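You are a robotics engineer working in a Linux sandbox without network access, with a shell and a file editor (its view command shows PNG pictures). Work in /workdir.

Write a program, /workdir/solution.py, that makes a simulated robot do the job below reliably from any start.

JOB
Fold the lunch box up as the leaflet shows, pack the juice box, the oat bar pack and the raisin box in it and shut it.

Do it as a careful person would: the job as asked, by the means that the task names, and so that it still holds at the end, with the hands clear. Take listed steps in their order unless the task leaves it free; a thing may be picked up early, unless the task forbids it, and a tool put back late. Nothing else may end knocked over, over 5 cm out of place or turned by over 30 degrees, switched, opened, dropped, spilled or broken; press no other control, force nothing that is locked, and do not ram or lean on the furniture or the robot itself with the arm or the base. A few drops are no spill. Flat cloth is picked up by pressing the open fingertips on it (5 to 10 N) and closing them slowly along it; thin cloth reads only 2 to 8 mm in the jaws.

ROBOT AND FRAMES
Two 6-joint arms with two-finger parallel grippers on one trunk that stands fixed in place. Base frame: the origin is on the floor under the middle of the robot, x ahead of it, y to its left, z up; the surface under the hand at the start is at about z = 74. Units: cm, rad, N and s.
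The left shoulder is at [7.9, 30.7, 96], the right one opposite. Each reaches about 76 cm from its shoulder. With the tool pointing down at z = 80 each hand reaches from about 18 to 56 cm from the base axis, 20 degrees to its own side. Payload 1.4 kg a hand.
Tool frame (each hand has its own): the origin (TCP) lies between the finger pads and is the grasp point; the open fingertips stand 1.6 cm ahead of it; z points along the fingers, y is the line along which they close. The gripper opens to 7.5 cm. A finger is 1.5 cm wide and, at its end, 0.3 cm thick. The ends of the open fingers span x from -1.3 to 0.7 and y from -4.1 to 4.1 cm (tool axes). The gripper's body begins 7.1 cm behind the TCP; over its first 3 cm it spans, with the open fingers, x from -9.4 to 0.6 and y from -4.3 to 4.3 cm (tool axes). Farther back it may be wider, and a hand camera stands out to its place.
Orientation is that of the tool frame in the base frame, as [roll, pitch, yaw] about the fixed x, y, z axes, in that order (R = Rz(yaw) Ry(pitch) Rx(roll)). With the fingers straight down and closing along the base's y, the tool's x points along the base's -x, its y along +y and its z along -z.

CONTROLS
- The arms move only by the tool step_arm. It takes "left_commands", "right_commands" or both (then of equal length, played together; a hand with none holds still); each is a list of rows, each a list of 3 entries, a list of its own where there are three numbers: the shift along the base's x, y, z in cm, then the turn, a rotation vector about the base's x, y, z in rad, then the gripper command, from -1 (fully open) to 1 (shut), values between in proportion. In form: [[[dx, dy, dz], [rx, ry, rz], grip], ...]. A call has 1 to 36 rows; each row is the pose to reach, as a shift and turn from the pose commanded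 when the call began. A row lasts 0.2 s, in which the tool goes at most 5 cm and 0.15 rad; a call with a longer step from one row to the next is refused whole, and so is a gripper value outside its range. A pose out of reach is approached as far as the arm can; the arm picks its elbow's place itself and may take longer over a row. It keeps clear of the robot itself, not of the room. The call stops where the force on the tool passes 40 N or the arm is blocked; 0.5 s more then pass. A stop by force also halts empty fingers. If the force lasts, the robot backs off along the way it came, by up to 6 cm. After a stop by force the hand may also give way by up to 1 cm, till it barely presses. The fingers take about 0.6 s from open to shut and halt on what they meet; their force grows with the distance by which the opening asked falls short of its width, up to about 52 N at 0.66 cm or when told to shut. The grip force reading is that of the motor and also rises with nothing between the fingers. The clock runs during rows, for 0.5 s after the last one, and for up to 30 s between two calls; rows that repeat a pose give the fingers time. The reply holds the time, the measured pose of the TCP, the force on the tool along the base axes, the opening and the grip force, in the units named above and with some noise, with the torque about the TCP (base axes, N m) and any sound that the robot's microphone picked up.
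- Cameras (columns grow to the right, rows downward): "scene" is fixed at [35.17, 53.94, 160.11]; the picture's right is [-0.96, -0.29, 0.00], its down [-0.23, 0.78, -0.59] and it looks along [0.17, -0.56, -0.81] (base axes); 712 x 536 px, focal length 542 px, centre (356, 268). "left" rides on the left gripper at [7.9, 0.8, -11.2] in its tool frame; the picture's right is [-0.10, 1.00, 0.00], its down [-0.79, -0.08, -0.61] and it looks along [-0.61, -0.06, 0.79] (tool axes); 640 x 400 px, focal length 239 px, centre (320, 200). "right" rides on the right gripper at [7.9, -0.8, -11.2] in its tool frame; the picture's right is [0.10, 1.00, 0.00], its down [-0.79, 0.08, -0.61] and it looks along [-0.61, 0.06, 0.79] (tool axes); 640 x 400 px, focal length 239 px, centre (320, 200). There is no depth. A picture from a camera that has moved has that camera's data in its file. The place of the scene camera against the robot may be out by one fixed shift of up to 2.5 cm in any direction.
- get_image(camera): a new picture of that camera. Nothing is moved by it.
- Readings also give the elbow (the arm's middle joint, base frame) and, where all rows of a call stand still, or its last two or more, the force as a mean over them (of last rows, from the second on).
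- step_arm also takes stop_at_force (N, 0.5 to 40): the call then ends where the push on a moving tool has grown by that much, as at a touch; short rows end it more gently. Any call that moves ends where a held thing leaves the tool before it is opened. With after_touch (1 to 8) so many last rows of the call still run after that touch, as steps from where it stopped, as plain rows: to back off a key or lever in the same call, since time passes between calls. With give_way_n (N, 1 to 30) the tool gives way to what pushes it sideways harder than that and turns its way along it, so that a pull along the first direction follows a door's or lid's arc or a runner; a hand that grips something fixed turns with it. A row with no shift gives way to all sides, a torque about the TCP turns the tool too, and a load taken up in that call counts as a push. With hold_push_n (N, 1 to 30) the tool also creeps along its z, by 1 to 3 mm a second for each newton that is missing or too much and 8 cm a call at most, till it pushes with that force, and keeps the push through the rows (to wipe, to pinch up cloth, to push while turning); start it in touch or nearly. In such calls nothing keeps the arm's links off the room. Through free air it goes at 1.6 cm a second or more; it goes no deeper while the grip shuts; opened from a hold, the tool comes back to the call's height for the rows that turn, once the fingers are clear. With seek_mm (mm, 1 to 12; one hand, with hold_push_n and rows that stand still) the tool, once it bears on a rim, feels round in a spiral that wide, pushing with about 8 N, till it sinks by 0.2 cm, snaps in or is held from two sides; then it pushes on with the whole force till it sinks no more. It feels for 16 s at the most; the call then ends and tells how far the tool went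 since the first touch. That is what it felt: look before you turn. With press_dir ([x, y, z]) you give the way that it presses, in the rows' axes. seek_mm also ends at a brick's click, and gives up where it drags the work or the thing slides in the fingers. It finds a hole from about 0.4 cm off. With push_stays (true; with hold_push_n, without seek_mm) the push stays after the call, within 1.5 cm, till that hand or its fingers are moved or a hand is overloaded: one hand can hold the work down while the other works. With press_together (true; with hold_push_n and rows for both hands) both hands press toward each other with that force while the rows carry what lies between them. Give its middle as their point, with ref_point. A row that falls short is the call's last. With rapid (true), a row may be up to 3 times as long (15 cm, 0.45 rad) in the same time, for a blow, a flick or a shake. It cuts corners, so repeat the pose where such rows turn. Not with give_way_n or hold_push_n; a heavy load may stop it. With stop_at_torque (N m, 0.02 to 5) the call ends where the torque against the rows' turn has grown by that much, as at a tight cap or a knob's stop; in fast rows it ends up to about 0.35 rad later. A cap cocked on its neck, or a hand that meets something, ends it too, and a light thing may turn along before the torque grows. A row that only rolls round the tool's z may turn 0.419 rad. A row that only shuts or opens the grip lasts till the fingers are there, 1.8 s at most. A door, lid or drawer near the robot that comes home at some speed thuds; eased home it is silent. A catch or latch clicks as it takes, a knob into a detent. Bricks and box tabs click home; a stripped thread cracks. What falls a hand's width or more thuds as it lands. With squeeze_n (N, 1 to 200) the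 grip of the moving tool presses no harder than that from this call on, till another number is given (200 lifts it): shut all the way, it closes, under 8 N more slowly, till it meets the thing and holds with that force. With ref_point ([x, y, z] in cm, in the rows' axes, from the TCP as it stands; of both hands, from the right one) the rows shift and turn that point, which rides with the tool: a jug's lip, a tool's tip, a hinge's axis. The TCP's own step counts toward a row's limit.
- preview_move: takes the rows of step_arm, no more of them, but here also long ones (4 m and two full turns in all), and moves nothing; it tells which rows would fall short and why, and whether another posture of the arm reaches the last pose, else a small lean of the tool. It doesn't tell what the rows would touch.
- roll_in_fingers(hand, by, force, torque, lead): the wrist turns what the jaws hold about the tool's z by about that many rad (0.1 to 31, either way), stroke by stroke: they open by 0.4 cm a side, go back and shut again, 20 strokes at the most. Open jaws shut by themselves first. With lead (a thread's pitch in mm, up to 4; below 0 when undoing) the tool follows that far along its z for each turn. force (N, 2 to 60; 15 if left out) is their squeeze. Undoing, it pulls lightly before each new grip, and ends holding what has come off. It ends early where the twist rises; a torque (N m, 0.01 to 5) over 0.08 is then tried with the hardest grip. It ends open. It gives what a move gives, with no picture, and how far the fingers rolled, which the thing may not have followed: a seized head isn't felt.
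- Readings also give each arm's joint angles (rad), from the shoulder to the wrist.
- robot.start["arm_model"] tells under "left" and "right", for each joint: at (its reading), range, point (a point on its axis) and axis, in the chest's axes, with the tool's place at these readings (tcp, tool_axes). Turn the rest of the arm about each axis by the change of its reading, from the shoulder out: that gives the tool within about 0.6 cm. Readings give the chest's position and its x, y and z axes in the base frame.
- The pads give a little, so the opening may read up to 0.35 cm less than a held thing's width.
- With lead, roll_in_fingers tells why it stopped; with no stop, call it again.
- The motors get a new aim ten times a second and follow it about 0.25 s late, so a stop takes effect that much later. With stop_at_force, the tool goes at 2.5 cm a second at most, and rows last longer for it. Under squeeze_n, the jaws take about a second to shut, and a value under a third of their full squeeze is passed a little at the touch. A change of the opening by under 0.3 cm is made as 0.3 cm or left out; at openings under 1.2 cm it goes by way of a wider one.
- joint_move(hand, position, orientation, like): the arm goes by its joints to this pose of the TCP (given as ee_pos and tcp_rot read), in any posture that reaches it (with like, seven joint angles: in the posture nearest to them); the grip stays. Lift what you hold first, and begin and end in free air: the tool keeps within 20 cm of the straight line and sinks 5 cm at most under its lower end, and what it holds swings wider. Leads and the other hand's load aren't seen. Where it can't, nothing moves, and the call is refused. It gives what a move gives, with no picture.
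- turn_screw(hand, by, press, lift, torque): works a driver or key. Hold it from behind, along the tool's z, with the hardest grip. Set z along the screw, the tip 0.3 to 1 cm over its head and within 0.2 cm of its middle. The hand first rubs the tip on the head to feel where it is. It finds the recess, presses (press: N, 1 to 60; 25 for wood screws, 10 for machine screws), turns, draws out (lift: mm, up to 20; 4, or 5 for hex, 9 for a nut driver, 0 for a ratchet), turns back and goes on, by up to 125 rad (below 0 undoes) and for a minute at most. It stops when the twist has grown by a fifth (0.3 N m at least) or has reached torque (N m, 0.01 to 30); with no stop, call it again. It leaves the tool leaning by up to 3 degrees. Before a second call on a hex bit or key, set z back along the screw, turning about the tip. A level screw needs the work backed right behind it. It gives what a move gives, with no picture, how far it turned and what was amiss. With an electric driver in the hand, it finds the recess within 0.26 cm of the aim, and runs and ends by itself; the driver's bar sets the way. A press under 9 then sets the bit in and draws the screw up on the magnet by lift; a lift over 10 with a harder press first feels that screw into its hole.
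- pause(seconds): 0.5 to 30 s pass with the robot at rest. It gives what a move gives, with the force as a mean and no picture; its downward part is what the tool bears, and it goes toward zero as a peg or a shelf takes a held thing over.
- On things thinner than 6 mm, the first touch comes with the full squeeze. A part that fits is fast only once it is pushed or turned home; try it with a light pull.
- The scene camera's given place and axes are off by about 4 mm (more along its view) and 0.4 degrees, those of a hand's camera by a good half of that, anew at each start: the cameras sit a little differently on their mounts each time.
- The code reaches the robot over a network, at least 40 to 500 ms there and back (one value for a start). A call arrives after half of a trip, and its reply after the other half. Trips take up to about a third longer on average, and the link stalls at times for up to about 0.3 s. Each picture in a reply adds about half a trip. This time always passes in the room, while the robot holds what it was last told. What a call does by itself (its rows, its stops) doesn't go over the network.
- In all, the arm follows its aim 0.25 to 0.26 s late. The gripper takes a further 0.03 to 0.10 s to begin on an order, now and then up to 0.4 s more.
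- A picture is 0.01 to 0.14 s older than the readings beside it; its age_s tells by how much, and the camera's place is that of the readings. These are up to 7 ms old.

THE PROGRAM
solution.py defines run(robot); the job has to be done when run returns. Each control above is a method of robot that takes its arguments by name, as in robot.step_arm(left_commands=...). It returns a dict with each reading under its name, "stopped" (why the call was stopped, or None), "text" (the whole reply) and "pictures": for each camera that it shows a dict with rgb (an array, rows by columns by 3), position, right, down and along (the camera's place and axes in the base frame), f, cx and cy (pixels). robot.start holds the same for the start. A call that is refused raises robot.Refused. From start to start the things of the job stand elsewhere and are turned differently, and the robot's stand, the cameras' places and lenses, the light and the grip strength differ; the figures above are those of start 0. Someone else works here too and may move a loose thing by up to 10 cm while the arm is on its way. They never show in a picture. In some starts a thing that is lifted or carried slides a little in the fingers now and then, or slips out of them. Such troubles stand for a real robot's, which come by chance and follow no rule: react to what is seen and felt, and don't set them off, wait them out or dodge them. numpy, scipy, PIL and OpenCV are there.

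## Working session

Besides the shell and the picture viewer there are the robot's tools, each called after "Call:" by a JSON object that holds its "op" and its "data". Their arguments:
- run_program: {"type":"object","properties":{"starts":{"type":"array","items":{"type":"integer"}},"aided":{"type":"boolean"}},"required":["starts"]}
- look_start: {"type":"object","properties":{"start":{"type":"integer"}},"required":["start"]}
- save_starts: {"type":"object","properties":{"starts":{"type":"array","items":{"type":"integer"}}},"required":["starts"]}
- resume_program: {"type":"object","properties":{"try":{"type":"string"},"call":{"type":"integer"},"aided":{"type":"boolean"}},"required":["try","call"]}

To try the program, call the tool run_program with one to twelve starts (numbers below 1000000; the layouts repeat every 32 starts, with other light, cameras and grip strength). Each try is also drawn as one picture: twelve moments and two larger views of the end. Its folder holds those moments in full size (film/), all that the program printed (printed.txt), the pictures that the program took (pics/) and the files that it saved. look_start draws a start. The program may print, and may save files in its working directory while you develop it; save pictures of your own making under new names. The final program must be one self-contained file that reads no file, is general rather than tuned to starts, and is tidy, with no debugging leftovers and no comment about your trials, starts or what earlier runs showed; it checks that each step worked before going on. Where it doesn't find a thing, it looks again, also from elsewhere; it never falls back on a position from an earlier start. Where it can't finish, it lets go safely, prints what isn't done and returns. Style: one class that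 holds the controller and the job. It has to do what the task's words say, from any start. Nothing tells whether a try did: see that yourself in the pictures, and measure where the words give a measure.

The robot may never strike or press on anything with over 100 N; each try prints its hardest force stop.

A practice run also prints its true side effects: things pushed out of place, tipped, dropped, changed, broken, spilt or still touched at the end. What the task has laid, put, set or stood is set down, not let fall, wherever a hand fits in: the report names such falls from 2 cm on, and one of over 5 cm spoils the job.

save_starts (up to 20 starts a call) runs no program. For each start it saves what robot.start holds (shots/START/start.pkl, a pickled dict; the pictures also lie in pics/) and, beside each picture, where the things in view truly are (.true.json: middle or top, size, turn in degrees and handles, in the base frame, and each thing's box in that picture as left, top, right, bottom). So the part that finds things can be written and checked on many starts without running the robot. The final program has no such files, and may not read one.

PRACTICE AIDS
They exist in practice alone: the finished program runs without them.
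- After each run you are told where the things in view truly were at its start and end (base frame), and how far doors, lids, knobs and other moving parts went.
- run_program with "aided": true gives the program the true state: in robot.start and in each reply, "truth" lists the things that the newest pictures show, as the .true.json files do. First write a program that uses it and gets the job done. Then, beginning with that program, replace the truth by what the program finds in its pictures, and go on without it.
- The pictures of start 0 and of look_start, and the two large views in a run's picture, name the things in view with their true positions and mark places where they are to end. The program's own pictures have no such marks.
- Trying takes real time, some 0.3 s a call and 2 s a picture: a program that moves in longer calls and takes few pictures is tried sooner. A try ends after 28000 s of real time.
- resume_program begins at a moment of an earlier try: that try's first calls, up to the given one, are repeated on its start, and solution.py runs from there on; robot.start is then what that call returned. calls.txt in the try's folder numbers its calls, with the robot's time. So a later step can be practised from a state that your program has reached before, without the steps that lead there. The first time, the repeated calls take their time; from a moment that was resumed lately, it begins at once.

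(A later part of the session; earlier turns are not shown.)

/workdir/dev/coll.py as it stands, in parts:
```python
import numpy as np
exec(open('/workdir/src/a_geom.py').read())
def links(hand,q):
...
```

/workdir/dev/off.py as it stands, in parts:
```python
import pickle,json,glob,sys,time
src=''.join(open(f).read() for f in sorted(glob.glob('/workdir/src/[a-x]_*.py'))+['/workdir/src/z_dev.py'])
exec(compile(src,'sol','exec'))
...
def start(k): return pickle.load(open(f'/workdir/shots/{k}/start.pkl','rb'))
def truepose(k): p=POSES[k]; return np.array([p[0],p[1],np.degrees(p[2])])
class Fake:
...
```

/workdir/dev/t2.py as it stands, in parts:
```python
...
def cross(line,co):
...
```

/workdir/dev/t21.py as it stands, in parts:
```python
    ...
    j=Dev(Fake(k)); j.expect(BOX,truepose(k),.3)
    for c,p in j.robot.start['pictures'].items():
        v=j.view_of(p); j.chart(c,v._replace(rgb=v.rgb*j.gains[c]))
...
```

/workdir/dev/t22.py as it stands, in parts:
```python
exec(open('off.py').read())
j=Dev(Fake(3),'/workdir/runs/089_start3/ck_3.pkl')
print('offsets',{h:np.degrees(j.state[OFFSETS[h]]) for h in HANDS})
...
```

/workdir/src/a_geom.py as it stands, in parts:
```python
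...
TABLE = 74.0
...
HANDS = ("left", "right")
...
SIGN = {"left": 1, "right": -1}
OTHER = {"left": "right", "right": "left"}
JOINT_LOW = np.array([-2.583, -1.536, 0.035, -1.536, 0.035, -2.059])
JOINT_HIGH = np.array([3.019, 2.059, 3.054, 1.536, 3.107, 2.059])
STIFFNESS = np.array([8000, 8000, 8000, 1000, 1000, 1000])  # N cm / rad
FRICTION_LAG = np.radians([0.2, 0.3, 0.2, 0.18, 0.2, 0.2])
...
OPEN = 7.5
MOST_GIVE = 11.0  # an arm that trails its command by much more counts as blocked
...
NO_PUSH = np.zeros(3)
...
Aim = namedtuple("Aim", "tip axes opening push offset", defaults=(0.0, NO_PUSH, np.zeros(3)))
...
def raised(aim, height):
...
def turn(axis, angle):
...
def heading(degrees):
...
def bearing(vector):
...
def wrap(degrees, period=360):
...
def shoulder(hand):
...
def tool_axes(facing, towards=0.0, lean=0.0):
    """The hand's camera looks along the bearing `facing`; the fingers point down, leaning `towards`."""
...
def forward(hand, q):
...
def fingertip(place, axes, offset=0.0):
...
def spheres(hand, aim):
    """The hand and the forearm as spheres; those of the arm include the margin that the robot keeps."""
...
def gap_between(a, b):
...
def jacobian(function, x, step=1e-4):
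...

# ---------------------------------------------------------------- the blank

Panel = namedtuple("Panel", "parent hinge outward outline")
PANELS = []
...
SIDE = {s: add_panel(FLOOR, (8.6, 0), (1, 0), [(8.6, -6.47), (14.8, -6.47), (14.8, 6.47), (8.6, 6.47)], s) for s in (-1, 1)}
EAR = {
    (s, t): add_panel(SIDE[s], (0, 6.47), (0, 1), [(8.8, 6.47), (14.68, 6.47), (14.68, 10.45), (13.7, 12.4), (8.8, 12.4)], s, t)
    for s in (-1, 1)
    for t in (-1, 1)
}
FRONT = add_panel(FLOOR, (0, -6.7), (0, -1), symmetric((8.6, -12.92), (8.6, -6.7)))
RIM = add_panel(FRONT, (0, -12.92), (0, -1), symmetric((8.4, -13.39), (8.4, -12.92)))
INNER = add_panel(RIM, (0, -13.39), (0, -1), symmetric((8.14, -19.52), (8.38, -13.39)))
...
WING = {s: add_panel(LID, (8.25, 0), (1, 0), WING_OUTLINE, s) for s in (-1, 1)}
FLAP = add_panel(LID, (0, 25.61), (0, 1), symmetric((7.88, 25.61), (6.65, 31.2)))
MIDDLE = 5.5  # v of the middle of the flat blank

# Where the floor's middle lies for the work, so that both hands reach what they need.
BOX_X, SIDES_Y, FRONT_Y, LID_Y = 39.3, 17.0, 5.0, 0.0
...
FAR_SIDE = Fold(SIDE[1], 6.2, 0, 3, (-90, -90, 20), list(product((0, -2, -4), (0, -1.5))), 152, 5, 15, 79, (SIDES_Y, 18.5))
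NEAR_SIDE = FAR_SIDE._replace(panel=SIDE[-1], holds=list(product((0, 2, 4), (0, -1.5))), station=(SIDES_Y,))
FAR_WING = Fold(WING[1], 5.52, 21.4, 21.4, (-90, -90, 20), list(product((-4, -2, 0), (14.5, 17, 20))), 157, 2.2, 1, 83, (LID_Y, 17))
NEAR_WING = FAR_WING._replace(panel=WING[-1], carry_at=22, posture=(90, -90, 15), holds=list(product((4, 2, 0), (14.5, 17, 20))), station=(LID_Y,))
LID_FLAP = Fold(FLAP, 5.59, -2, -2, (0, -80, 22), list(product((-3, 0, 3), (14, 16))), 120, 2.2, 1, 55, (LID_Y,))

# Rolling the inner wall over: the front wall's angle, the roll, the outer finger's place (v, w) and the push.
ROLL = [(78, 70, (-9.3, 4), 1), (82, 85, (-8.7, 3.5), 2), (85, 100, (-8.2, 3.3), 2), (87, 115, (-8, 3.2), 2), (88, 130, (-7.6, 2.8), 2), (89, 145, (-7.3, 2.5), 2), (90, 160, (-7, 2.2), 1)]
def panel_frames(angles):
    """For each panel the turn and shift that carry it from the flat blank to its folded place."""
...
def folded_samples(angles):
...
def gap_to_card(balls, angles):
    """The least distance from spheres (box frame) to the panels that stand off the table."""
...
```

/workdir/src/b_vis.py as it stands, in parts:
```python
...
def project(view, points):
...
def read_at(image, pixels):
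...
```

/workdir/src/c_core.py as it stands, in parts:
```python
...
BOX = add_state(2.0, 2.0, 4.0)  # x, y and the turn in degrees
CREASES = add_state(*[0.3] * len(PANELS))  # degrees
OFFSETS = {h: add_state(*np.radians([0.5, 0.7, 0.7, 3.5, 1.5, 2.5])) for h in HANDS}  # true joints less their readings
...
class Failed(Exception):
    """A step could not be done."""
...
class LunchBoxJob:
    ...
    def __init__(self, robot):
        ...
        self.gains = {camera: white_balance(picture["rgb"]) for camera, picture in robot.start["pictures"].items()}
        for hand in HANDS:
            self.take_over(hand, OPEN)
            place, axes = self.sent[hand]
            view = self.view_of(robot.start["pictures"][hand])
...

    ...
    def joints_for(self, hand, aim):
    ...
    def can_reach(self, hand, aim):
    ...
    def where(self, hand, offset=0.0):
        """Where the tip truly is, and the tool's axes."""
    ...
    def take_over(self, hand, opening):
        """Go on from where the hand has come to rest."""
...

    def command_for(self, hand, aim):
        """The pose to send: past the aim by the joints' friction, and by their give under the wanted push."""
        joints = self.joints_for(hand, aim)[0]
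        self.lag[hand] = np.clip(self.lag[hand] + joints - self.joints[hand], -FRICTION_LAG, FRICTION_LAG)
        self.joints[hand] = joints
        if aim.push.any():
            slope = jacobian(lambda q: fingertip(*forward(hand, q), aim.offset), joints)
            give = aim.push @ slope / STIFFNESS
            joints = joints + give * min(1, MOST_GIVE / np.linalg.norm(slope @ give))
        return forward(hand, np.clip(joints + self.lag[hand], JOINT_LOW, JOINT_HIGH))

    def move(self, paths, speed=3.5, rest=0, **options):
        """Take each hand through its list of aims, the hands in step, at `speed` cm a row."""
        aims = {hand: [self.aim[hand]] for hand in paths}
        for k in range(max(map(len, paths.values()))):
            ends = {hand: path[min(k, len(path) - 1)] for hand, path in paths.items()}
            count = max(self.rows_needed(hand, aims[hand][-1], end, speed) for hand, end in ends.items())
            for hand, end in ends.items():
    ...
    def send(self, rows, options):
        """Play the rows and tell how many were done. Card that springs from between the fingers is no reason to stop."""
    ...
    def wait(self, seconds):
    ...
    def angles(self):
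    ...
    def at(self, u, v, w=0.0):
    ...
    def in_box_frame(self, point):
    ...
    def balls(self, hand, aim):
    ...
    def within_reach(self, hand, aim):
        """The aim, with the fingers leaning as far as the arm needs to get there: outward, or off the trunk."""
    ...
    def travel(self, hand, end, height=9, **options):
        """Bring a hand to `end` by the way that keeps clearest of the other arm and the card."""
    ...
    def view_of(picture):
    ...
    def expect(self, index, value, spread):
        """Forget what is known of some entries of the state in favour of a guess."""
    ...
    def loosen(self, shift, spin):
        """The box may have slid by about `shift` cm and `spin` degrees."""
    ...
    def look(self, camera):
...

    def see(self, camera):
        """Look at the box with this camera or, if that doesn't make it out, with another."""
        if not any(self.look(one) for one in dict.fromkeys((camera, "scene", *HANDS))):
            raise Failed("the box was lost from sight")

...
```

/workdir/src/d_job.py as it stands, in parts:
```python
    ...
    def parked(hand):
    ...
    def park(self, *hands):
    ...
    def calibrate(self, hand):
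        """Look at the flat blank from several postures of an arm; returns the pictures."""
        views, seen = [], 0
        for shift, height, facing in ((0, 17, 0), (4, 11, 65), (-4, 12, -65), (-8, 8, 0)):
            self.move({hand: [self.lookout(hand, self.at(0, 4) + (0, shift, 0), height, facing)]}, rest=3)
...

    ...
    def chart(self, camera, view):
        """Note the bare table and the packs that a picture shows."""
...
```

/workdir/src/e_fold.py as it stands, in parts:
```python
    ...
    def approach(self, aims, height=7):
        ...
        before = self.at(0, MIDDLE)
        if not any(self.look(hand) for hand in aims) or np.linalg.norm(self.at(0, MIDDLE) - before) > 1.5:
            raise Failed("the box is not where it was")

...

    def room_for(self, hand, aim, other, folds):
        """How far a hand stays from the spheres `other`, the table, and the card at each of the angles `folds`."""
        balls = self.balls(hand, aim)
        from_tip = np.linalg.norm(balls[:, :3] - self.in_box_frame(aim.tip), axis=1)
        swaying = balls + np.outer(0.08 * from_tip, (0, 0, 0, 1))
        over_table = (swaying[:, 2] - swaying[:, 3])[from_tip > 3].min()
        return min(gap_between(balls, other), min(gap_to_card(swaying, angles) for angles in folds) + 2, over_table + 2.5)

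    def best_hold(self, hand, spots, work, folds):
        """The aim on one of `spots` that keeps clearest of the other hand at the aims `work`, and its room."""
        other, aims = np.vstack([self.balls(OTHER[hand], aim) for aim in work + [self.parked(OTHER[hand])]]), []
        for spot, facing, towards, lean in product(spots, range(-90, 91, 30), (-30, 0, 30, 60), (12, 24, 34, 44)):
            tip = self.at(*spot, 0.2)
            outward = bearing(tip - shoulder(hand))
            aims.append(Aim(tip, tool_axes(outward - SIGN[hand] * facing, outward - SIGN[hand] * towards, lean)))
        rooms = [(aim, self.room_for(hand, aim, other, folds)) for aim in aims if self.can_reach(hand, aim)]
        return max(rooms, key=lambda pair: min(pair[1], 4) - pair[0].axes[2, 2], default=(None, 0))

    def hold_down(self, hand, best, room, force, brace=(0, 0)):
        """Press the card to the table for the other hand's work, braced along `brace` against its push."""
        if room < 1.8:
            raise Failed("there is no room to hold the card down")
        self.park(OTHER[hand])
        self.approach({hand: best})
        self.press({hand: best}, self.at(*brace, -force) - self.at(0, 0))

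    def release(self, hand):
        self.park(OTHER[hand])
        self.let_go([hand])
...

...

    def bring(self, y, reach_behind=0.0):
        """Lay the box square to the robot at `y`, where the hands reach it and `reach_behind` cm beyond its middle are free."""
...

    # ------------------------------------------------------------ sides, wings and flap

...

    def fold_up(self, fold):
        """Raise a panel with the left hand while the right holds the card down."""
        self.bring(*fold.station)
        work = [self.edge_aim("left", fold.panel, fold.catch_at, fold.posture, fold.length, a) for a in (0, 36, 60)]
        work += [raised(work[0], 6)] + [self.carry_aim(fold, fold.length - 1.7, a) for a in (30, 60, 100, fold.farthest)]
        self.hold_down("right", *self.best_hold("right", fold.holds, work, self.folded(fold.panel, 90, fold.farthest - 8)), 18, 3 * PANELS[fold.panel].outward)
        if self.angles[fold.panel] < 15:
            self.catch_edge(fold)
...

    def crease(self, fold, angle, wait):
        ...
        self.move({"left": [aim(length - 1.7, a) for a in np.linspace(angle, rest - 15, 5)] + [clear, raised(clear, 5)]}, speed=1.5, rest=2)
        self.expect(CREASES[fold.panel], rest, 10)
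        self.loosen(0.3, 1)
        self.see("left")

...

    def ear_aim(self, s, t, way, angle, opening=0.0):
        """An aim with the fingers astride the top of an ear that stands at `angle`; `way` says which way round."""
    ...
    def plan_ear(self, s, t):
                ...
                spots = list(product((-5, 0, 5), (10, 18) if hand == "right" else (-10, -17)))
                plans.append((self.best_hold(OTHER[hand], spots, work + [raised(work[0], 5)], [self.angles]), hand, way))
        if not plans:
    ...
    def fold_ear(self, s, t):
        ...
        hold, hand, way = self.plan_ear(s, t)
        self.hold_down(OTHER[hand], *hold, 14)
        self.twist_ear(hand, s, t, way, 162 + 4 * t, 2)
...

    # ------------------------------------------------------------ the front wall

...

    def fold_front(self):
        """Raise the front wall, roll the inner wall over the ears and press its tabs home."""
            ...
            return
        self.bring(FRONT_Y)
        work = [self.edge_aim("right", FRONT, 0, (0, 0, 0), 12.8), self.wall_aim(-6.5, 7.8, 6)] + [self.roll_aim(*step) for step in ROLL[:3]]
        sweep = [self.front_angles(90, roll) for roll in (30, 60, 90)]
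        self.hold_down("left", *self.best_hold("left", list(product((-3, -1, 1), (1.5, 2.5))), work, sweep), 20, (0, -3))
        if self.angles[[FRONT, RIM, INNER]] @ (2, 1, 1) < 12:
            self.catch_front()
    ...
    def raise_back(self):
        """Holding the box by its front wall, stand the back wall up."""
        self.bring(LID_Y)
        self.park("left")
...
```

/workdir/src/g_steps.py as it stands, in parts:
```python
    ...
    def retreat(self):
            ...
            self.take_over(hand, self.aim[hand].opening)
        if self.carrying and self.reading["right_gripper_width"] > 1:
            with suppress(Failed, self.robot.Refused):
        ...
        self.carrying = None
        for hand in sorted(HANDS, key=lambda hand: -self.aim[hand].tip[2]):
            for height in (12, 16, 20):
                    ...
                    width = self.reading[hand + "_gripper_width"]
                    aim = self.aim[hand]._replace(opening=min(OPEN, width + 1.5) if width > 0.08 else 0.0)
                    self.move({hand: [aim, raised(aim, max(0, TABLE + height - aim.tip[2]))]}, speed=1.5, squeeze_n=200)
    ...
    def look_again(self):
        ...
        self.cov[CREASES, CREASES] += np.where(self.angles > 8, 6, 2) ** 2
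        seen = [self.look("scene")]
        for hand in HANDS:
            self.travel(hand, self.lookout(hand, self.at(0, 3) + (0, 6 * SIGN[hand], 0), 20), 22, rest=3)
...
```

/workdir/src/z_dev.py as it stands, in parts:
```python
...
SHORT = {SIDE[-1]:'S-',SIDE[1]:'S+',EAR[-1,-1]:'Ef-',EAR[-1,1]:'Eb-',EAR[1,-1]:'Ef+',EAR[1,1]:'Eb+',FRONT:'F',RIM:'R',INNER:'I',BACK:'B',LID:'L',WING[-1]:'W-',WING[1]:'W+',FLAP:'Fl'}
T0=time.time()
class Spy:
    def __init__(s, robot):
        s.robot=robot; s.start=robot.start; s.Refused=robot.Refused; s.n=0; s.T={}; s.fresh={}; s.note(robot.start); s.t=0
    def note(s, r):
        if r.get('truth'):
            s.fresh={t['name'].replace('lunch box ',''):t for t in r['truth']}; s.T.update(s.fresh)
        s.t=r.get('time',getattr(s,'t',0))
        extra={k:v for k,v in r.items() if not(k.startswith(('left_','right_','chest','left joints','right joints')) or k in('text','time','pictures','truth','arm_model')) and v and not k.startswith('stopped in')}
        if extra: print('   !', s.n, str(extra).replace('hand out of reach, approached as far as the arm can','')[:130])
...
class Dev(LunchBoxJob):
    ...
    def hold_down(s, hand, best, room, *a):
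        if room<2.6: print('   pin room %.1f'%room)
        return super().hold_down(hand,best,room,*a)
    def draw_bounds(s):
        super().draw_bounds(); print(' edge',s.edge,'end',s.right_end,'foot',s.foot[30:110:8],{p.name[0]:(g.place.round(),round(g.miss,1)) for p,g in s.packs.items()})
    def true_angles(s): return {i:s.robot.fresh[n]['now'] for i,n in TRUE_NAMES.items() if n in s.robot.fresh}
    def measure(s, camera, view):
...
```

```bash
cd /workdir/dev; cat > t23.py <<'EOF'
exec(open('off.py').read())
def cmd(j,h,a,give=True):
    q=j.joints_for(h,a)[0]
    if give and a.push.any():
        slope = jacobian(lambda q: fingertip(*forward(h, q), a.offset), q); g = a.push @ slope / STIFFNESS
        q = q + g * min(1, MOST_GIVE / np.linalg.norm(slope @ g))
    p,ax=forward(h,q); return spheres(h,Aim(fingertip(p,ax),ax,a.opening))
for name,ck in (('3','089_start3/ck_3'),('22','058_start22/ck_sides'),('0','089_start0/ck_3')):
    j=Dev(Fake(3),f'/workdir/runs/{ck}.pkl'); j.state[CREASES[SIDE[-1]]]=0
    print(name,j.state[BOX],{h:np.degrees(j.state[OFFSETS[h]]) for h in HANDS})
    fold=NEAR_SIDE
    work = [j.edge_aim("left", fold.panel, fold.catch_at, fold.posture, fold.length, a) for a in (0, 36, 60)]
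    work += [raised(work[0], 6)] + [j.carry_aim(fold, fold.length - 1.7, a) for a in (30, 60, 100, fold.farthest)]
    best,room=j.best_hold("right", fold.holds, work, j.folded(fold.panel, 90, fold.farthest - 8))
    pin=best._replace(push=j.at(-3,0,-18)-j.at(0,0))
    print(' pin',j.in_box_frame(best.tip), round(room, 2), round(bearing(-best.axes[:, 0])), round(bearing(best.axes[:, 2])), round(np.degrees(np.arccos(-best.axes[2, 2]))))
    for t,a in [('e%d'%g,j.edge_aim('left',fold.panel,0,fold.posture,5.9,g,f,d)) for g,f,d in((0,7.5,1.5),(36,7.5,0),(60,3.8,-2))]+[('c%d'%g,j.carry_aim(fold,4.5,g,0,f)) for g,f in ((100,2.2),(152,5))]:
        A=spheres('left',a);Bq=spheres('right',pin); D=cdist(A[:,:3],Bq[:,:3])-A[:,3:]-Bq[:,3]
        print('  ',t,'true %.1f'%gap_between(A,Bq),np.subtract(np.unravel_index(D.argmin(),D.shape),len(A)),'read %.1f'%gap_between(cmd(j,'left',a,0),cmd(j,'right',pin,0)),'cmd/read %.1f'%gap_between(cmd(j,'left',a),cmd(j,'right',pin,0)),'cmd/cmd %.1f'%gap_between(cmd(j,'left',a),cmd(j,'right',pin)))
    print('  card',[round(gap_to_card(j.balls('right',pin),f),1) for f in j.folded(fold.panel,90,144)], len(A))
EOF
python3 t23.py
```

```text
3 [38.5 17.2 -2.5] {'left': array([-0. ,  0.2, -0.2, -0. , -0.2, -2. ]), 'right': array([-0.2,  0.5, -0.3,  5.6,  0.4, -2.4])}
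 pin [ 4.  -1.5  0.2] 2.04 43 81 44
   e0 true 3.8 [-8 -1] read 2.7 cmd/read 0.1 cmd/cmd -1.3
   e36 true 2.6 [-8 -1] read 1.3 cmd/read -0.2 cmd/cmd -1.5
   e60 true 6.9 [-11 -10] read 5.3 cmd/read 4.6 cmd/cmd 4.3
   c100 true 7.2 [-55 -52] read 4.6 cmd/read 4.0 cmd/cmd 5.2
   c152 true 3.4 [-55 -52] read 1.1 cmd/read 0.5 cmd/cmd 2.4
  card [np.float64(0.9), np.float64(0.9)] 57
22 [39.5 16.9  1.7] {'left': array([ 0.2, -0.1,  0.2,  2.7,  0.9, -0.7]), 'right': array([ 0.1, -0.2, -0.1, -3.8,  1.3,  0.7])}
 pin [ 4.  -1.5  0.2] 1.72 42 81 44
   e0 true 2.8 [-8 -1] read 4.4 cmd/read 2.3 cmd/cmd 0.2
   e36 true 1.5 [-8 -1] read 3.0 cmd/read 1.5 cmd/cmd 1.3
   e60 true 6.0 [-11 -10] read 7.6 cmd/read 6.8 cmd/cmd 5.8
   c100 true 6.9 [-55  -9] read 8.5 cmd/read 7.7 cmd/cmd 7.6
   c152 true 3.2 [-55 -52] read 4.9 cmd/read 4.2 cmd/cmd 5.7
  card [np.float64(1.2), np.float64(1.2)] 57
0 [39.1 15.   2.4] {'left': array([ 0.6, -0. ,  0.1, -0.2,  3.9, -2.8]), 'right': array([ 0.1,  0.2, -0.3, -0.2, -0.5,  0.6])}
 pin [ 2.  -1.5  0.2] 1.55 72 111 44
   e0 true 4.0 [-8 -3] read 4.4 cmd/read 2.2 cmd/cmd 0.1
   e36 true 2.1 [-8 -3] read 2.5 cmd/read 1.2 cmd/cmd 0.7
   e60 true 7.2 [-8 -2] read 7.6 cmd/read 7.0 cmd/cmd 5.8
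   c100 true 5.9 [-55 -55] read 6.0 cmd/read 5.3 cmd/cmd 6.5
   c152 true 2.0 [-55 -55] read 2.1 cmd/read 1.3 cmd/cmd 4.1
  card [np.float64(0.4), np.float64(0.4)] 57
```

```bash
cd /workdir; python3 - <<'EOF'
p='/workdir/src/c_core.py'; s=open(p).read()
s=s.replace('''    def command_for(self, hand, aim):
        """The pose to send: past the aim by the joints' friction, and by their give under the wanted push."""
        joints = self.joints_for(hand, aim)[0]
        self.lag[hand] = np.clip(self.lag[hand] + joints - self.joints[hand], -FRICTION_LAG, FRICTION_LAG)
        self.joints[hand] = joints
        if aim.push.any():
            slope = jacobian(lambda q: fingertip(*forward(hand, q), aim.offset), joints)
            give = aim.push @ slope / STIFFNESS
            joints = joints + give * min(1, MOST_GIVE / np.linalg.norm(slope @ give))
        return forward(hand, np.clip(joints + self.lag[hand], JOINT_LOW, JOINT_HIGH))
''','''    def command_for(self, hand, aim):
        """The pose to send: past the aim by the joints' friction, and by their give under the wanted push."""
        joints = self.joints_for(hand, aim)[0]
        self.lag[hand] = np.clip(self.lag[hand] + joints - self.joints[hand], -FRICTION_LAG, FRICTION_LAG)
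        self.joints[hand] = joints
        return forward(hand, np.clip(joints + give(hand, joints, aim) + self.lag[hand], JOINT_LOW, JOINT_HIGH))

    def claimed(self, hand, aims):
        """The spheres of an arm at these aims: where it truly is, and where it is told to be."""
        true, told = [], []
        for aim in aims:
            joints = self.joints_for(hand, aim)[0]
            place, axes = forward(hand, joints + give(hand, joints, aim))
            true.append(spheres(hand, aim))
            told.append(spheres(hand, Aim(fingertip(place, axes), axes, aim.opening)))
        return np.vstack(true), np.vstack(told)
''')
open(p,'w').write(s)
p='/workdir/src/a_geom.py'; s=open(p).read()
s=s.replace('''# ---------------------------------------------------------------- the blank
''','''def give(hand, joints, aim):
    """How far the soft joints yield under the aim's push."""
    if not aim.push.any():
        return np.zeros(6)
    slope = jacobian(lambda q: fingertip(*forward(hand, q), aim.offset), joints)
    yielded = aim.push @ slope / STIFFNESS
    return yielded * min(1, MOST_GIVE / np.linalg.norm(slope @ yielded))


# ---------------------------------------------------------------- the blank
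''')
open(p,'w').write(s)
p='/workdir/src/e_fold.py'; s=open(p).read()
a=s.index('    def room_for('); b=s.index('    def release(')
s=s[:a]+'''    def room_for(self, hand, aim, other, folds):
        """How far a hand stays from what the other arm claims, the table, and the card at each of the angles `folds`."""
        balls = self.balls(hand, aim)
        from_tip = np.linalg.norm(balls[:, :3] - self.in_box_frame(aim.tip), axis=1)
        swaying = balls + np.outer(0.08 * from_tip, (0, 0, 0, 1))
        over_table = (swaying[:, 2] - swaying[:, 3])[from_tip > 3].min()
        true, told = map(gap_between, self.claimed(hand, [aim]), other)
        return min(true, told + 1, min(gap_to_card(swaying, angles) for angles in folds) + 3, over_table + 3.5)

    def best_hold(self, hand, spots, push, work, folds):
        """The aim pressing on one of `spots` that keeps clearest of the other hand at the aims `work`, and its room."""
        other, aims = self.claimed(OTHER[hand], work + [self.parked(OTHER[hand])]), []
        for spot, facing, towards, lean in product(spots, range(-90, 91, 30), (-30, 0, 30, 60), (12, 24, 34, 44)):
            tip = self.at(*spot, 0.2)
            outward = bearing(tip - shoulder(hand))
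            aims.append(Aim(tip, tool_axes(outward - SIGN[hand] * facing, outward - SIGN[hand] * towards, lean), 0.0, self.at(*push) - self.at(0, 0)))
        rooms = [(aim, self.room_for(hand, aim, other, folds)) for aim in aims if self.can_reach(hand, aim)]
        return max(rooms, key=lambda pair: min(pair[1], 4.5) - 2 * pair[0].axes[2, 2], default=(None, 0))

    def hold_down(self, hand, best, room):
        """Press the card to the table for the other hand's work."""
        if room < 1:
            raise Failed("there is no room to hold the card down")
        self.park(OTHER[hand])
        self.approach({hand: best._replace(push=NO_PUSH)})
        self.press({hand: best._replace(push=NO_PUSH)}, best.push)

'''+s[b:]
s=s.replace('''    def fold_up(self, fold):
        """Raise a panel with the left hand while the right holds the card down."""
        self.bring(*fold.station)
        work = [self.edge_aim("left", fold.panel, fold.catch_at, fold.posture, fold.length, a) for a in (0, 36, 60)]
        work += [raised(work[0], 6)] + [self.carry_aim(fold, fold.length - 1.7, a) for a in (30, 60, 100, fold.farthest)]
        self.hold_down("right", *self.best_hold("right", fold.holds, work, self.folded(fold.panel, 90, fold.farthest - 8)), 18, 3 * PANELS[fold.panel].outward)
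''','''    def plan_fold(self, fold):
        work = [self.edge_aim("left", fold.panel, fold.catch_at, fold.posture, fold.length, *step) for step in ((0, 0), (0, 9), (36, 9), (60, 5))]
        work += [raised(work[0], 6)] + [self.carry_aim(fold, fold.length - 1.7, angle, 0, 2.2) for angle in (30, 60, 100, fold.farthest)]
        return self.best_hold("right", fold.holds, (*3 * PANELS[fold.panel].outward, -18), work, self.folded(fold.panel, 90, fold.farthest - 8))

    def fold_up(self, fold):
        """Raise a panel with the left hand while the right holds the card down."""
        self.bring(*fold.station)
        self.hold_down("right", *self.plan_fold(fold))
''')
s=s.replace("self.best_hold(OTHER[hand], spots, work + [raised(work[0], 5)], [self.angles])","self.best_hold(OTHER[hand], spots, (0, 0, -14), work + [raised(work[0], 5)], [self.angles])").replace("self.hold_down(OTHER[hand], *hold, 14)","self.hold_down(OTHER[hand], *hold)")
s=s.replace('''    def fold_front(self):''','''    def plan_front(self):
        work = [self.edge_aim("right", INNER, 0, (0, 0, 0), 6, 52, 11), self.wall_aim(-6.5, 7.8, 6, 1.5)] + [self.roll_aim(*step) for step in ROLL[:3]]
        sweep = [self.front_angles(90, roll) for roll in (30, 60, 90)]
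        return self.best_hold("left", list(product((-3, -1, 1), (1.5, 2.5))), (0, -3, -20), work, sweep)

    def fold_front(self):''')
a=s.index('        work = [self.edge_aim("right", FRONT, 0'); b=s.index('        if self.angles[[FRONT, RIM, INNER]] @ (2, 1, 1) < 12')
s=s[:a]+'        self.hold_down("left", *self.plan_front())\n'+s[b:]
open(p,'w').write(s)
EOF
cd dev; cat > t24.py <<'EOF'
exec(open('off.py').read())
j=Dev(Fake(22)); j.state[:]=0
strict=[]
def wr(hand,aim):
    if not j.can_reach(hand,aim): strict.append(1)
    return LunchBoxJob.within_reach(j,hand,aim)
j.within_reach=wr
def ev(fold,box,pre):
    j.state[BOX]=box; j.state[CREASES]=0
    for k,v in pre.items(): j.state[CREASES[k]]=v
    strict.clear()
    try: a,r=j.plan_fold(fold)
    except Failed: return '   --    '
    if a is None: return '   none  '
    return '%4.1f/%2d%s'%(r,np.degrees(np.arccos(-a.axes[2,2])),'*' if strict else ' ')+' '
if __name__=='__main__':
  for facing in [int(sys.argv[1])]:
    for yaw in (0,-12,-24,-36):
      for x in (36,39):
        f=NEAR_SIDE._replace(posture=(facing,-90,20),holds=[(4,-1),(1,-1)])
        print(facing,yaw,x,*[ev(f,(x,y,yaw),{SIDE[1]:88}) for y in (5,9,13,17,21)],flush=True)
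EOF
python3 t24.py -90 > o1.txt & python3 t24.py 90 > o2.txt; wait; cat o1.txt o2.txt
```

```text
-90 0 36  1.2/34*   1.5/44*   1.2/34*   1.1/44*   1.2/44* 
-90 0 39  1.4/43    1.3/34    1.2/44    1.1/44    1.2/44  
-90 -12 36  1.8/43*   1.9/44*   1.7/43*   1.7/44*   1.7/44* 
-90 -12 39  1.6/44    1.5/23    2.1/44    1.5/44    1.7/43  
-90 -24 36  1.9/44*   1.6/23*   1.7/34*   1.8/43*     --    
-90 -24 39  1.6/23    2.0/34    1.9/34    2.0/44      --    
-90 -36 36  1.8/23*   1.7/23*   2.0/23*     --        --    
-90 -36 39  1.9/23    2.1/23      --        --        --    
90 0 36 -0.3/44*   0.9/44*   1.5/44*   2.2/44*   2.7/43* 
90 0 39 -0.1/43*   1.0/44*   1.3/43*   2.4/44    2.9/44  
90 -12 36  2.5/43*   3.0/44    3.3/43    3.9/43    3.8/44  
90 -12 39  2.6/44*   3.0/44    3.1/43    3.8/44    3.9/44  
90 -24 36  3.7/43    3.6/44    3.4/34    3.5/34    3.7/34  
90 -24 39  3.8/44    3.7/44    3.6/44    3.5/34    3.8/34  
90 -36 36  3.5/34    3.6/44    3.5/44    3.4/34    3.9/44  
90 -36 39  3.6/34    3.5/34    3.6/44    3.5/44    3.4/34  
```

```bash
cd /workdir/dev; cat > t25.py <<'EOF'
exec(open('off.py').read())
ims=[]
for k in range(32):
    j=Dev(Fake(k)); j.expect(BOX,truepose(k),.3)
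    for c,p in j.robot.start['pictures'].items():
        v=j.view_of(p); j.chart(c,v._replace(rgb=v.rgb*j.gains[c]))
    LunchBoxJob.draw_bounds(j)
    if k in (13,14,19,22,28,30,31,6):
        p=j.robot.start['pictures']; W=[]
        X,Y=np.meshgrid(np.arange(85,5,-.25),np.arange(65,-55,-.25),indexing='ij'); G=np.dstack([X,Y,np.full(X.shape,TABLE)])
        v=j.view_of(p['scene']); im=read_at(v.rgb,project(v,G))[...,::-1].copy()
        for x in range(10,85,10): cv2.line(im,(0,(85-x)*4),(480,(85-x)*4),(0,255,255) if x==50 else (90,90,90),1)
        for y in range(-40,61,20): cv2.line(im,((65-y)*4,0),((65-y)*4,320),(0,255,255) if y==0 else (90,90,90),1)
        cv2.putText(im,str(k),(5,20),0,.7,(0,0,255),2); ims.append(im)
cv2.imwrite('v.png',np.vstack([np.hstack(ims[:3]),np.hstack(ims[3:6]),np.hstack(ims[6:]+[ims[0]*0])]))
EOF
python3 t25.py
```

```text
(no output)
```

View /workdir/dev/v.png

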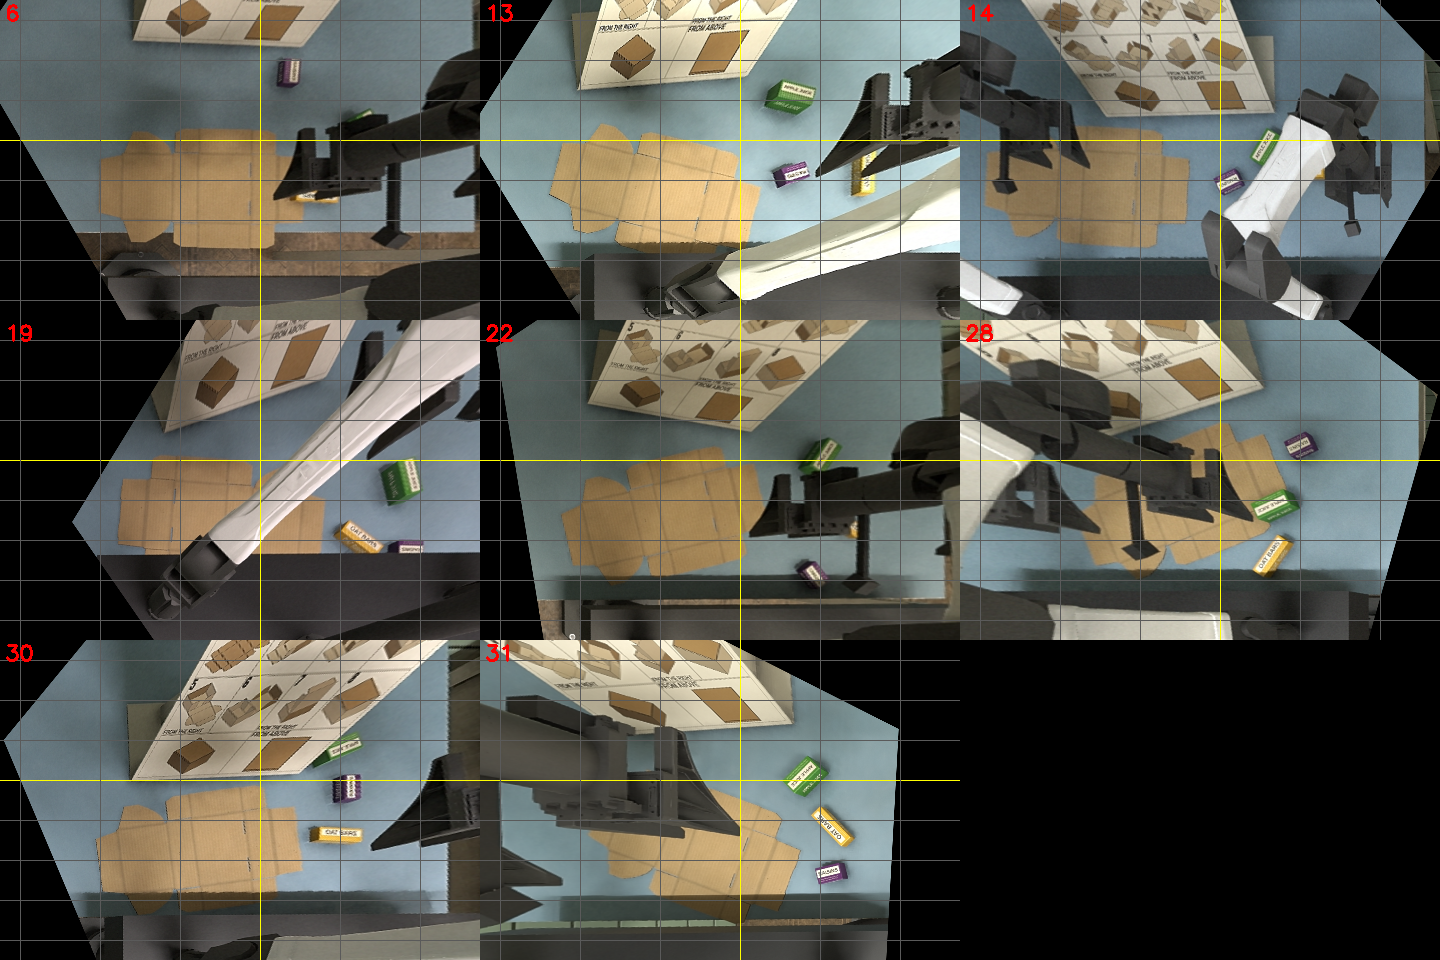

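```bash
cd /workdir/dev; cat > t26.py <<'EOF'
exec(open('t24.py').read().split("if __name__")[0])
TRAY={SIDE[1]:90,SIDE[-1]:90,FRONT:90,RIM:90,INNER:90,**{e:88 for e in EAR.values()}}
def fmt(a,r): return '   none  ' if a is None else '%4.1f/%2d%s'%(r,np.degrees(np.arccos(-a.axes[2,2])),'*' if strict else ' ')+' '
def setup(box,pre):
    j.state[BOX]=box; j.state[CREASES]=0; strict.clear()
    for k,v in pre.items(): j.state[CREASES[k]]=v
if sys.argv[1]=='a':
    for facing in (-90,90):
      for yaw in (0,-15):
        for x in (33,37,41):
            f=FAR_SIDE._replace(posture=(facing,-90,20),holds=[(-4,-1),(-1,-1)])
            print('far',facing,yaw,x,*[ev(f,(x,y,yaw),{}) for y in (9,13,17,21)],flush=True)
    for name,f,pre in (('fw',FAR_WING._replace(holds=[(-4,17),(-2,20),(-1,15)]),{}),('nw',NEAR_WING._replace(holds=[(4,17),(2,20),(1,15)]),{WING[1]:90}),('fl',LID_FLAP._replace(holds=[(-3,15),(0,15),(3,15)]),{WING[1]:90,WING[-1]:90})):
      for yaw in (0,-15):
        for x in (34,37,40):
            print(name,yaw,x,*[ev(f,(x,y,yaw),{**TRAY,**pre}) for y in (-8,-4,0,4)],flush=True)
else:
    for yaw in (0,-15):
      for x in (37,40):
        for y in (9,13,17,21):
            out=[]; pre={SIDE[1]:88,SIDE[-1]:88,**{e:-10 for e in EAR.values()}}
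            for s,t in product((1,-1),(-1,1)):
                setup((x,y,yaw),pre)
                try: (a,r),h,w=j.plan_ear(s,t); out.append(h[0]+'%+d'%w+fmt(a,r))
                except Failed: out.append('     --     ')
                pre[EAR[s,t]]=88
            print('ears',yaw,x,y,*out,flush=True)
    for yaw in (15,0,-15):
      for x in (36,40):
        out=[]
        for y in (1,5,9,13):
            setup((x,y,yaw),pre)
            try: out.append(fmt(*j.plan_front()))
            except Failed: out.append('   --    ')
        print('front',yaw,x,*out,flush=True)
EOF
python3 t26.py a > o1.txt & python3 t26.py b > o2.txt; wait; cat o1.txt o2.txt
```

```text
far -90 0 33  4.1/44    4.1/44    4.0/44    4.0/44  
far -90 0 37  5.5/34    5.5/34    5.5/34    5.5/34  
far -90 0 41  5.0/34*   4.3/34*   4.5/34    4.5/34  
far -90 -15 33  4.2/44    4.2/43    4.2/44    4.2/43  
far -90 -15 37  5.0/44    5.1/34    5.5/34    5.5/34  
far -90 -15 41  5.0/43*   4.2/44*   5.0/43    4.5/43  
far 90 0 33  5.6/23    5.3/23    4.8/23    4.7/23  
far 90 0 37  4.4/12    5.9/23    5.9/23    5.9/23  
far 90 0 41  5.1/23    4.8/23    4.6/23    5.1/23  
far 90 -15 33  4.3/23    5.0/34    4.7/34    5.5/34  
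far 90 -15 37  5.4/23    5.5/23    5.4/23    5.2/23  
far 90 -15 41  4.4/23*   5.0/34    5.2/34    5.1/34  
fw 0 34  4.0/34    3.9/34    4.0/34    4.1/34  
fw 0 37  4.8/23    4.7/23    4.5/23    4.9/34  
fw 0 40  4.5/23    4.5/23    4.5/23    4.5/23  
fw -15 34  4.9/34    4.9/34    4.8/34    4.6/34  
fw -15 37  4.0/34*   4.0/34    3.7/34    3.7/34  
fw -15 40  3.7/34*   3.7/44*   3.8/43*   3.5/43* 
nw 0 34  2.3/44*   3.6/43*   3.5/44*   3.4/43* 
nw 0 37  3.0/44*   3.7/34    3.7/34    3.5/34  
nw 0 40  2.9/34*   3.3/34    3.6/44    3.3/34  
nw -15 34  3.9/23    3.7/23    3.9/34    4.1/34  
nw -15 37  3.8/23    3.9/23    3.7/23    3.9/34  
nw -15 40  3.7/23    4.0/23    3.7/34    2.7/34  
fl 0 34  4.2/34    4.1/23    4.2/23    4.3/23  
fl 0 37  4.2/34    4.2/34    4.1/23    4.1/23  
fl 0 40  4.4/34    4.2/34    4.1/34    4.0/23  
fl -15 34  4.3/23    4.4/34    4.2/23    4.1/23  
fl -15 37  4.3/24    4.3/23    4.2/23    4.0/23  
fl -15 40  4.2/23    4.3/23    4.0/23    3.8/23  
ears 0 37 9      --      l+1 6.4/12   l-1 4.7/44   l-1 4.8/12  
ears 0 37 13 l+1 4.7/34   l+1 6.4/12   l-1 5.0/44   l-1 5.2/12  
ears 0 37 17 l+1 4.5/34   l+1 6.4/12   l-1 4.8/34   l-1 5.4/12  
ears 0 37 21 l+1 4.6/34   l+1 6.4/12   l-1 5.5/34   l-1 5.7/12  
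ears 0 40 9 l+1 5.1/34   l+1 6.4/12   l-1 4.4/43   l-1 4.8/12  
ears 0 40 13 l+1 4.9/34   l+1 6.4/12   l-1 5.0/43   l-1 5.0/12  
ears 0 40 17 l+1 4.7/34   l+1 6.4/12   l-1 4.6/34   l-1 5.6/12  
ears 0 40 21 l+1 4.5/34   l+1 6.4/12   l-1 5.4/34   l-1 5.9/12  
ears -15 37 9 l+1 5.0/44   l+1 6.3/12   l-1 5.5/34   l-1 6.3/12  
ears -15 37 13 l+1 4.7/44   l+1 6.3/12   l-1 5.5/34   l-1 6.3/12  
ears -15 37 17 l+1 4.8/44   l+1 6.3/12   l-1 5.5/34   l-1 6.3/12  
ears -15 37 21 l+1 4.9/43   l+1 6.3/12   l-1 5.5/34   l-1 6.3/12  
ears -15 40 9 l+1 5.1/44   l+1 6.4/12   l-1 5.5/34   l-1 5.5/12  
ears -15 40 13 l+1 5.0/44   l+1 6.4/12   l-1 5.5/34   l-1 5.6/12  
ears -15 40 17 l+1 4.9/44   l+1 6.4/12   l-1 5.5/34   l-1 5.8/12  
ears -15 40 21 l+1 5.1/43   l+1 6.4/12   l-1 5.5/34   l-1 6.1/12  
front 15 36  3.1/12    3.4/34    3.3/23    3.2/23  
front 15 40  3.4/34    3.3/23    3.4/23    3.5/23  
front 0 36  3.2/24    3.6/23    3.6/23    3.4/34  
front 0 40  3.6/23    3.7/23    3.3/23    3.4/34  
front -15 36  3.4/34    3.4/34    3.3/23    3.3/23  
front -15 40  3.4/34    3.2/23    3.4/23    3.6/23  
```

```bash
cd /workdir; python3 - <<'EOF'
p='/workdir/src/a_geom.py'; s=open(p).read()
a=s.index('# Where the floor'); b=s.index('# Rolling the inner wall')
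s=s[:a]+'''# Where the box is laid (x, y, turn) for each part of the work, so that both hands have room.
FOR_SIDES, FOR_FRONT, FOR_LID, FOR_WINGS = (37.5, 16, -15), (38.5, 5, 0), (38.5, 0, 0), (36.5, 0, -9)

# How the left hand raises a panel: its length, where along the hinge it is caught and carried, the hand's facing and
# lean, the spots for the other hand, how far, hard and long it is bent, the least angle at rest, and the box's place.
Fold = namedtuple("Fold", "panel length catch_at carry_at posture holds farthest force wait least place")
FAR_SIDE = Fold(SIDE[1], 6.2, 0, -1.5, (90, -90, 15), list(product((0, -2, -4), (0, -1))), 152, 5, 15, 79, FOR_SIDES)
NEAR_SIDE = FAR_SIDE._replace(panel=SIDE[-1], holds=list(product((0, 2, 4), (0, -1))))
FAR_WING = Fold(WING[1], 5.52, 21.4, 21.4, (-90, -90, 20), list(product((-4, -2, 0), (17, 20))), 157, 2.2, 1, 83, FOR_WINGS)
NEAR_WING = FAR_WING._replace(panel=WING[-1], carry_at=22, posture=(90, -90, 15), holds=list(product((4, 2, 0), (17, 20))))
LID_FLAP = Fold(FLAP, 5.59, -2, -2, (0, -80, 22), list(product((-3, 0, 3), (14, 16))), 120, 2.2, 1, 55, FOR_WINGS)

'''+s[b:]
open(p,'w').write(s)
p='/workdir/src/e_fold.py'; s=open(p).read()
a=s.index('    def bring('); b=s.index('    # ------------------------------------------------------------ sides')
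s=s[:a]+'''    def bring(self, place, *needed):
        """Lay the box at `place`, or as near to it as the table's edge and the leaflet allow; the spots `needed` must be free."""
        x, y, yaw = max(place[0], self.edge + 9), *place[1:]
        points = np.vstack([folded_samples(self.angles)[0], *needed]) @ turn(2, np.radians(yaw)).T
        x += min(0, self.room_behind(points + (x, y, 0)) - 0.5)
        for _ in range(12):
            spin = wrap(yaw - self.state[BOX[2]])
            if (np.abs(self.state[BOX[:2]] - (x, y)) < (1.4, 2.5)).all() and abs(spin) < 5:
                return
            if self.angles[FRONT] > 80:
                self.draw_box((x, y, yaw))
            else:
                self.slide((x, y, TABLE) + MIDDLE * heading(yaw + 90) - self.at(0, MIDDLE), spin)
        raise Failed("the box could not be laid in place")

'''+s[b:]
s=s.replace("self.bring(*fold.station)","self.bring(fold.place, self.swing(fold.panel, fold.catch_at, fold.length + 3.5, 0))")
s=s.replace("self.bring(FRONT_Y)","self.bring(FOR_FRONT)").replace("self.bring(LID_Y)","self.bring(FOR_LID)")
s=s.replace('''        if not any(self.look(hand) for hand in aims) or np.linalg.norm(self.at(0, MIDDLE) - before) > 1.5:
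''','''        self.see(*aims)
        if np.linalg.norm(self.at(0, MIDDLE) - before) > 1.5:
''')
s=s.replace('''        self.expect(CREASES[fold.panel], rest, 10)
''','''        self.expect(CREASES[fold.panel], rest, 10)
        self.expect(CREASES[[ear for ear in EAR.values() if PANELS[ear].parent == fold.panel]], -10, 4)  # the table bends a side's ears back
''')
a=s.index('    def ear_aim('); b=s.index('    # ------------------------------------------------------------ the front wall')
s=s[:a]+'''    def ear_aim(self, s, t, angle, opening=0.0):
        """An aim with the left fingers astride the top of an ear that stands at `angle`."""
        turns, shifts = panel_frames(self.folded(EAR[s, t], angle)[0])
        axes = turn(2, np.radians(self.state[BOX[2]])) @ turns[EAR[s, t]]
        x, z = axes @ (0, s * t, 0), axes @ (-s, 0, 0)
        spot = turns[EAR[s, t]] @ (s * 12.7, t * (10.6 + 0.4 * s), 0) + shifts[EAR[s, t]]
        return self.within_reach("left", Aim(self.at(*spot), np.c_[x, np.cross(z, x), z], opening))

    def fold_ear(self, s, t):
        """Turn an ear in with the left hand while the right holds the card down."""
        self.bring(FOR_SIDES)
        work = [self.ear_aim(s, t, angle, 2) for angle in (8, 50, 100, 160)]
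        self.hold_down("right", *self.best_hold("right", list(product((-5, 0, 5), (-10, -17))), (0, 0, -14), work + [raised(work[0], 5)], [self.angles]))
        self.twist_ear(s, t, 162 + 4 * t, 2)
        if self.angles[EAR[s, t]] < 80:
            self.twist_ear(s, t, 170, 15)
        self.release("right")
        if self.angles[EAR[s, t]] < 74:
            raise Failed("an ear does not stay in")

    def twist_ear(self, s, t, farthest, wait):
        """Grip an ear and twist it so far round its hinge that it springs back to a right angle."""
        ear, aim = EAR[s, t], partial(self.ear_aim, s, t)
        start = max(8, self.angles[ear])
        self.travel("left", raised(aim(start, 4.5), 5), rest=2)
        self.see("left")
        astride = aim(start, 4.5)._replace(tip=aim(self.angles[ear]).tip)
        self.move({"left": [raised(astride, 3), astride, aim(start)]}, speed=1.5, rest=2)
        self.move({"left": [aim(angle) for angle in np.linspace(start, farthest, 12)]}, speed=1)
        self.wait(wait)
        self.move({"left": [aim(angle) for angle in np.linspace(farthest, 90, 6)] + [aim(90, 2.5), raised(aim(90, 2.5), 6)]}, speed=1.5, rest=2)
        self.expect(CREASES[ear], 88, 8)
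        self.cov[CREASES[SIDE[s]], CREASES[SIDE[s]]] += 2**2
        self.loosen(0.2, 1)
        self.see("left")

'''+s[b:]
open(p,'w').write(s)
p='/workdir/src/c_core.py'; s=open(p).read()
s=s.replace('''    def see(self, camera):
        """Look at the box with this camera or, if that doesn't make it out, with another."""
        if not any(self.look(one) for one in dict.fromkeys((camera, "scene", *HANDS))):''','''    def see(self, *cameras):
        """Look at the box with the first of these cameras that makes it out, or else with any other."""
        if not any(self.look(camera) for camera in dict.fromkeys((*cameras, *HANDS, "scene"))):''')
open(p,'w').write(s)
p='/workdir/src/g_steps.py'; s=open(p).read()
s=s.replace('''        for hand in HANDS:
            self.take_over(hand, self.aim[hand].opening)
        if self.carrying''','''        if self.carrying''')
s=s.replace("for hand in sorted(HANDS, key=lambda hand: -self.aim[hand].tip[2]):","for hand in sorted(HANDS, key=lambda hand: np.linalg.norm(self.aim[hand].push)):")
s=s.replace("aim = self.aim[hand]._replace(opening=min(OPEN, width + 1.5) if width > 0.08 else 0.0)","aim = self.aim[hand]._replace(push=NO_PUSH, opening=min(OPEN, width + 1.5) if width > 0.08 else 0.0)")
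s=s.replace('''        seen = [self.look("scene")]
''','''        seen = []
''')
open(p,'w').write(s)
p='/workdir/src/z_dev.py'; s=open(p).read()
s=s.replace("T0=time.time()\n","""T0=time.time()
import builtins
_log=[None,None]
def print(*a):
    if _log[0] is None and os.getcwd().startswith('/workdir/dev'): return builtins.print(*a)
    _log[0]=_log[0] or open('log.txt','w'); builtins.print(*a,file=_log[0],flush=True); trace('#',*a)
def trace(*a):
    _log[1]=_log[1] or open('trace.txt','w'); builtins.print(*a,file=_log[1],flush=True)
""")
s=s.replace("and not k.startswith('stopped in')}","and not k.startswith(('stopped in','stops so'))}\n        if extra: trace(r.get('text'))")
s=s.replace("    def true_angles(s)","""    def send(s, rows, options):
        import sys
        f=sys._getframe(1)
        while f.f_code.co_name in('move','send','travel'): f=f.f_back
        try: return super().send(rows,options)
        finally:
            for h in rows[0]:
                tip,ax=s.where(h,s.aim[h].offset); trace(s.robot.n,'%.0f'%s.robot.t,f.f_code.co_name,h[0],len(rows),'aim',s.in_box_frame(s.aim[h].tip),'push',s.aim[h].push,'err',tip-s.aim[h].tip,'F',s.reading[h+'_wrist_force'],'w',s.reading[h+'_gripper_width'])
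    def true_angles(s)""")
s=s.replace("        if room<2.6: print('   pin room %.1f'%room)","        if room<3: print('   pin room %.1f'%room)")
open(p,'w').write(s)
EOF
cat > dev/all.py <<'EOF'
def run(robot):
    j=Dev(robot)
    try: j.run()
    except Exception:
        import traceback; print(traceback.format_exc()); raise
    finally: j.save()
EOF
./mk all; cd dev; cat > t27.py <<'EOF'
exec(open('t26.py').read().split("if sys.argv")[0])
for f,pre in ((FAR_SIDE,{}),(NEAR_SIDE,{SIDE[1]:88}),(FAR_WING,TRAY),(NEAR_WING,{**TRAY,WING[1]:90}),(LID_FLAP,{**TRAY,WING[1]:90,WING[-1]:90})):
    print(f.panel,*[ev(f,np.add(f.place,d),pre) for d in ((0,0,0),(-1.4,2.5,5),(-1.4,-2.5,5),(1.4,2.5,-5),(1.4,-2.5,-5),(-1.4,2.5,-5),(-4,0,0),(4,0,0))],flush=True)
for d in ((0,0,0),(-1.4,2.5,5),(-1.4,-2.5,5),(1.4,2.5,-5),(1.4,-2.5,-5),(-1.4,2.5,-5),(-4,0,0),(4,0,0)):
    setup(np.add(FOR_SIDES,d),{SIDE[1]:88,SIDE[-1]:88}); out=[]
    for s,t in product((1,-1),(-1,1)):
        strict.clear(); [j.ear_aim(s,t,a) for a in (8,50,100,170)]; out.append(len(strict))
    print(d,out)
EOF
python3 t27.py; grep plans ../runs/058*/printed.txt
```

```text
   plans [(np.float64(4.4), 'left', 1)]
   plans [(np.float64(5.2), 'left', 1)]
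   plans [(np.float64(4.3), 'left', -1)]
   plans [(np.float64(5.2), 'left', -1)]Traceback (most recent call last):
  File "/workdir/dev/t27.py", line 3, in <module>
    print(f.panel,*[ev(f,np.add(f.place,d),pre) for d in ((0,0,0),(-1.4,2.5,5),(-1.4,-2.5,5),(1.4,2.5,-5),(1.4,-2.5,-5),(-1.4,2.5,-5),(-4,0,0),(4,0,0))],flush=True)
    ~~~~~^^^^^^^^^^^^^^^^^^^^^^^^^^^^^^^^^^^^^^^^^^^^^^^^^^^^^^^^^^^^^^^^^^^^^^^^^^^^^^^^^^^^^^^^^^^^^^^^^^^^^^^^^^^^^^^^^^^^^^^^^^^^^^^^^^^^^^^^^^^^^^^^^^^^^^^^^^^
TypeError: print() got an unexpected keyword argument 'flush'
```

```bash
cd /workdir/dev; sed -i 's/^def print(\*a):/def print(*a,flush=True):/' ../src/z_dev.py; python3 t27.py
```

```text
2  4.7/34    4.5/34    4.5/34    4.5/34    4.5/34    4.5/34    4.8/44    5.0/44  
1  3.1/44    3.1/43*   2.9/44*   2.8/44    3.1/44    2.5/43    3.0/43*   3.1/43  
13  4.9/34    4.9/34    4.9/34    3.8/34    4.0/34    4.8/34    5.2/34    3.8/34  
12  3.7/34    3.7/34    3.6/34    3.3/34    3.8/34    4.4/34    4.1/34    3.5/44  
14  4.4/34    4.4/34    4.1/23    4.1/23    4.4/34    4.0/23    4.2/23    4.3/34  
(0, 0, 0) [0, 0, 0, 0]
(-1.4, 2.5, 5) [0, 0, 0, 0]
(-1.4, -2.5, 5) [0, 0, 0, 0]
(1.4, 2.5, -5) [0, 0, 0, 0]
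(1.4, -2.5, -5) [0, 0, 0, 0]
(-1.4, 2.5, -5) [0, 0, 1, 0]
(-4, 0, 0) [0, 0, 1, 0]
(4, 0, 0) [0, 0, 0, 0]
```

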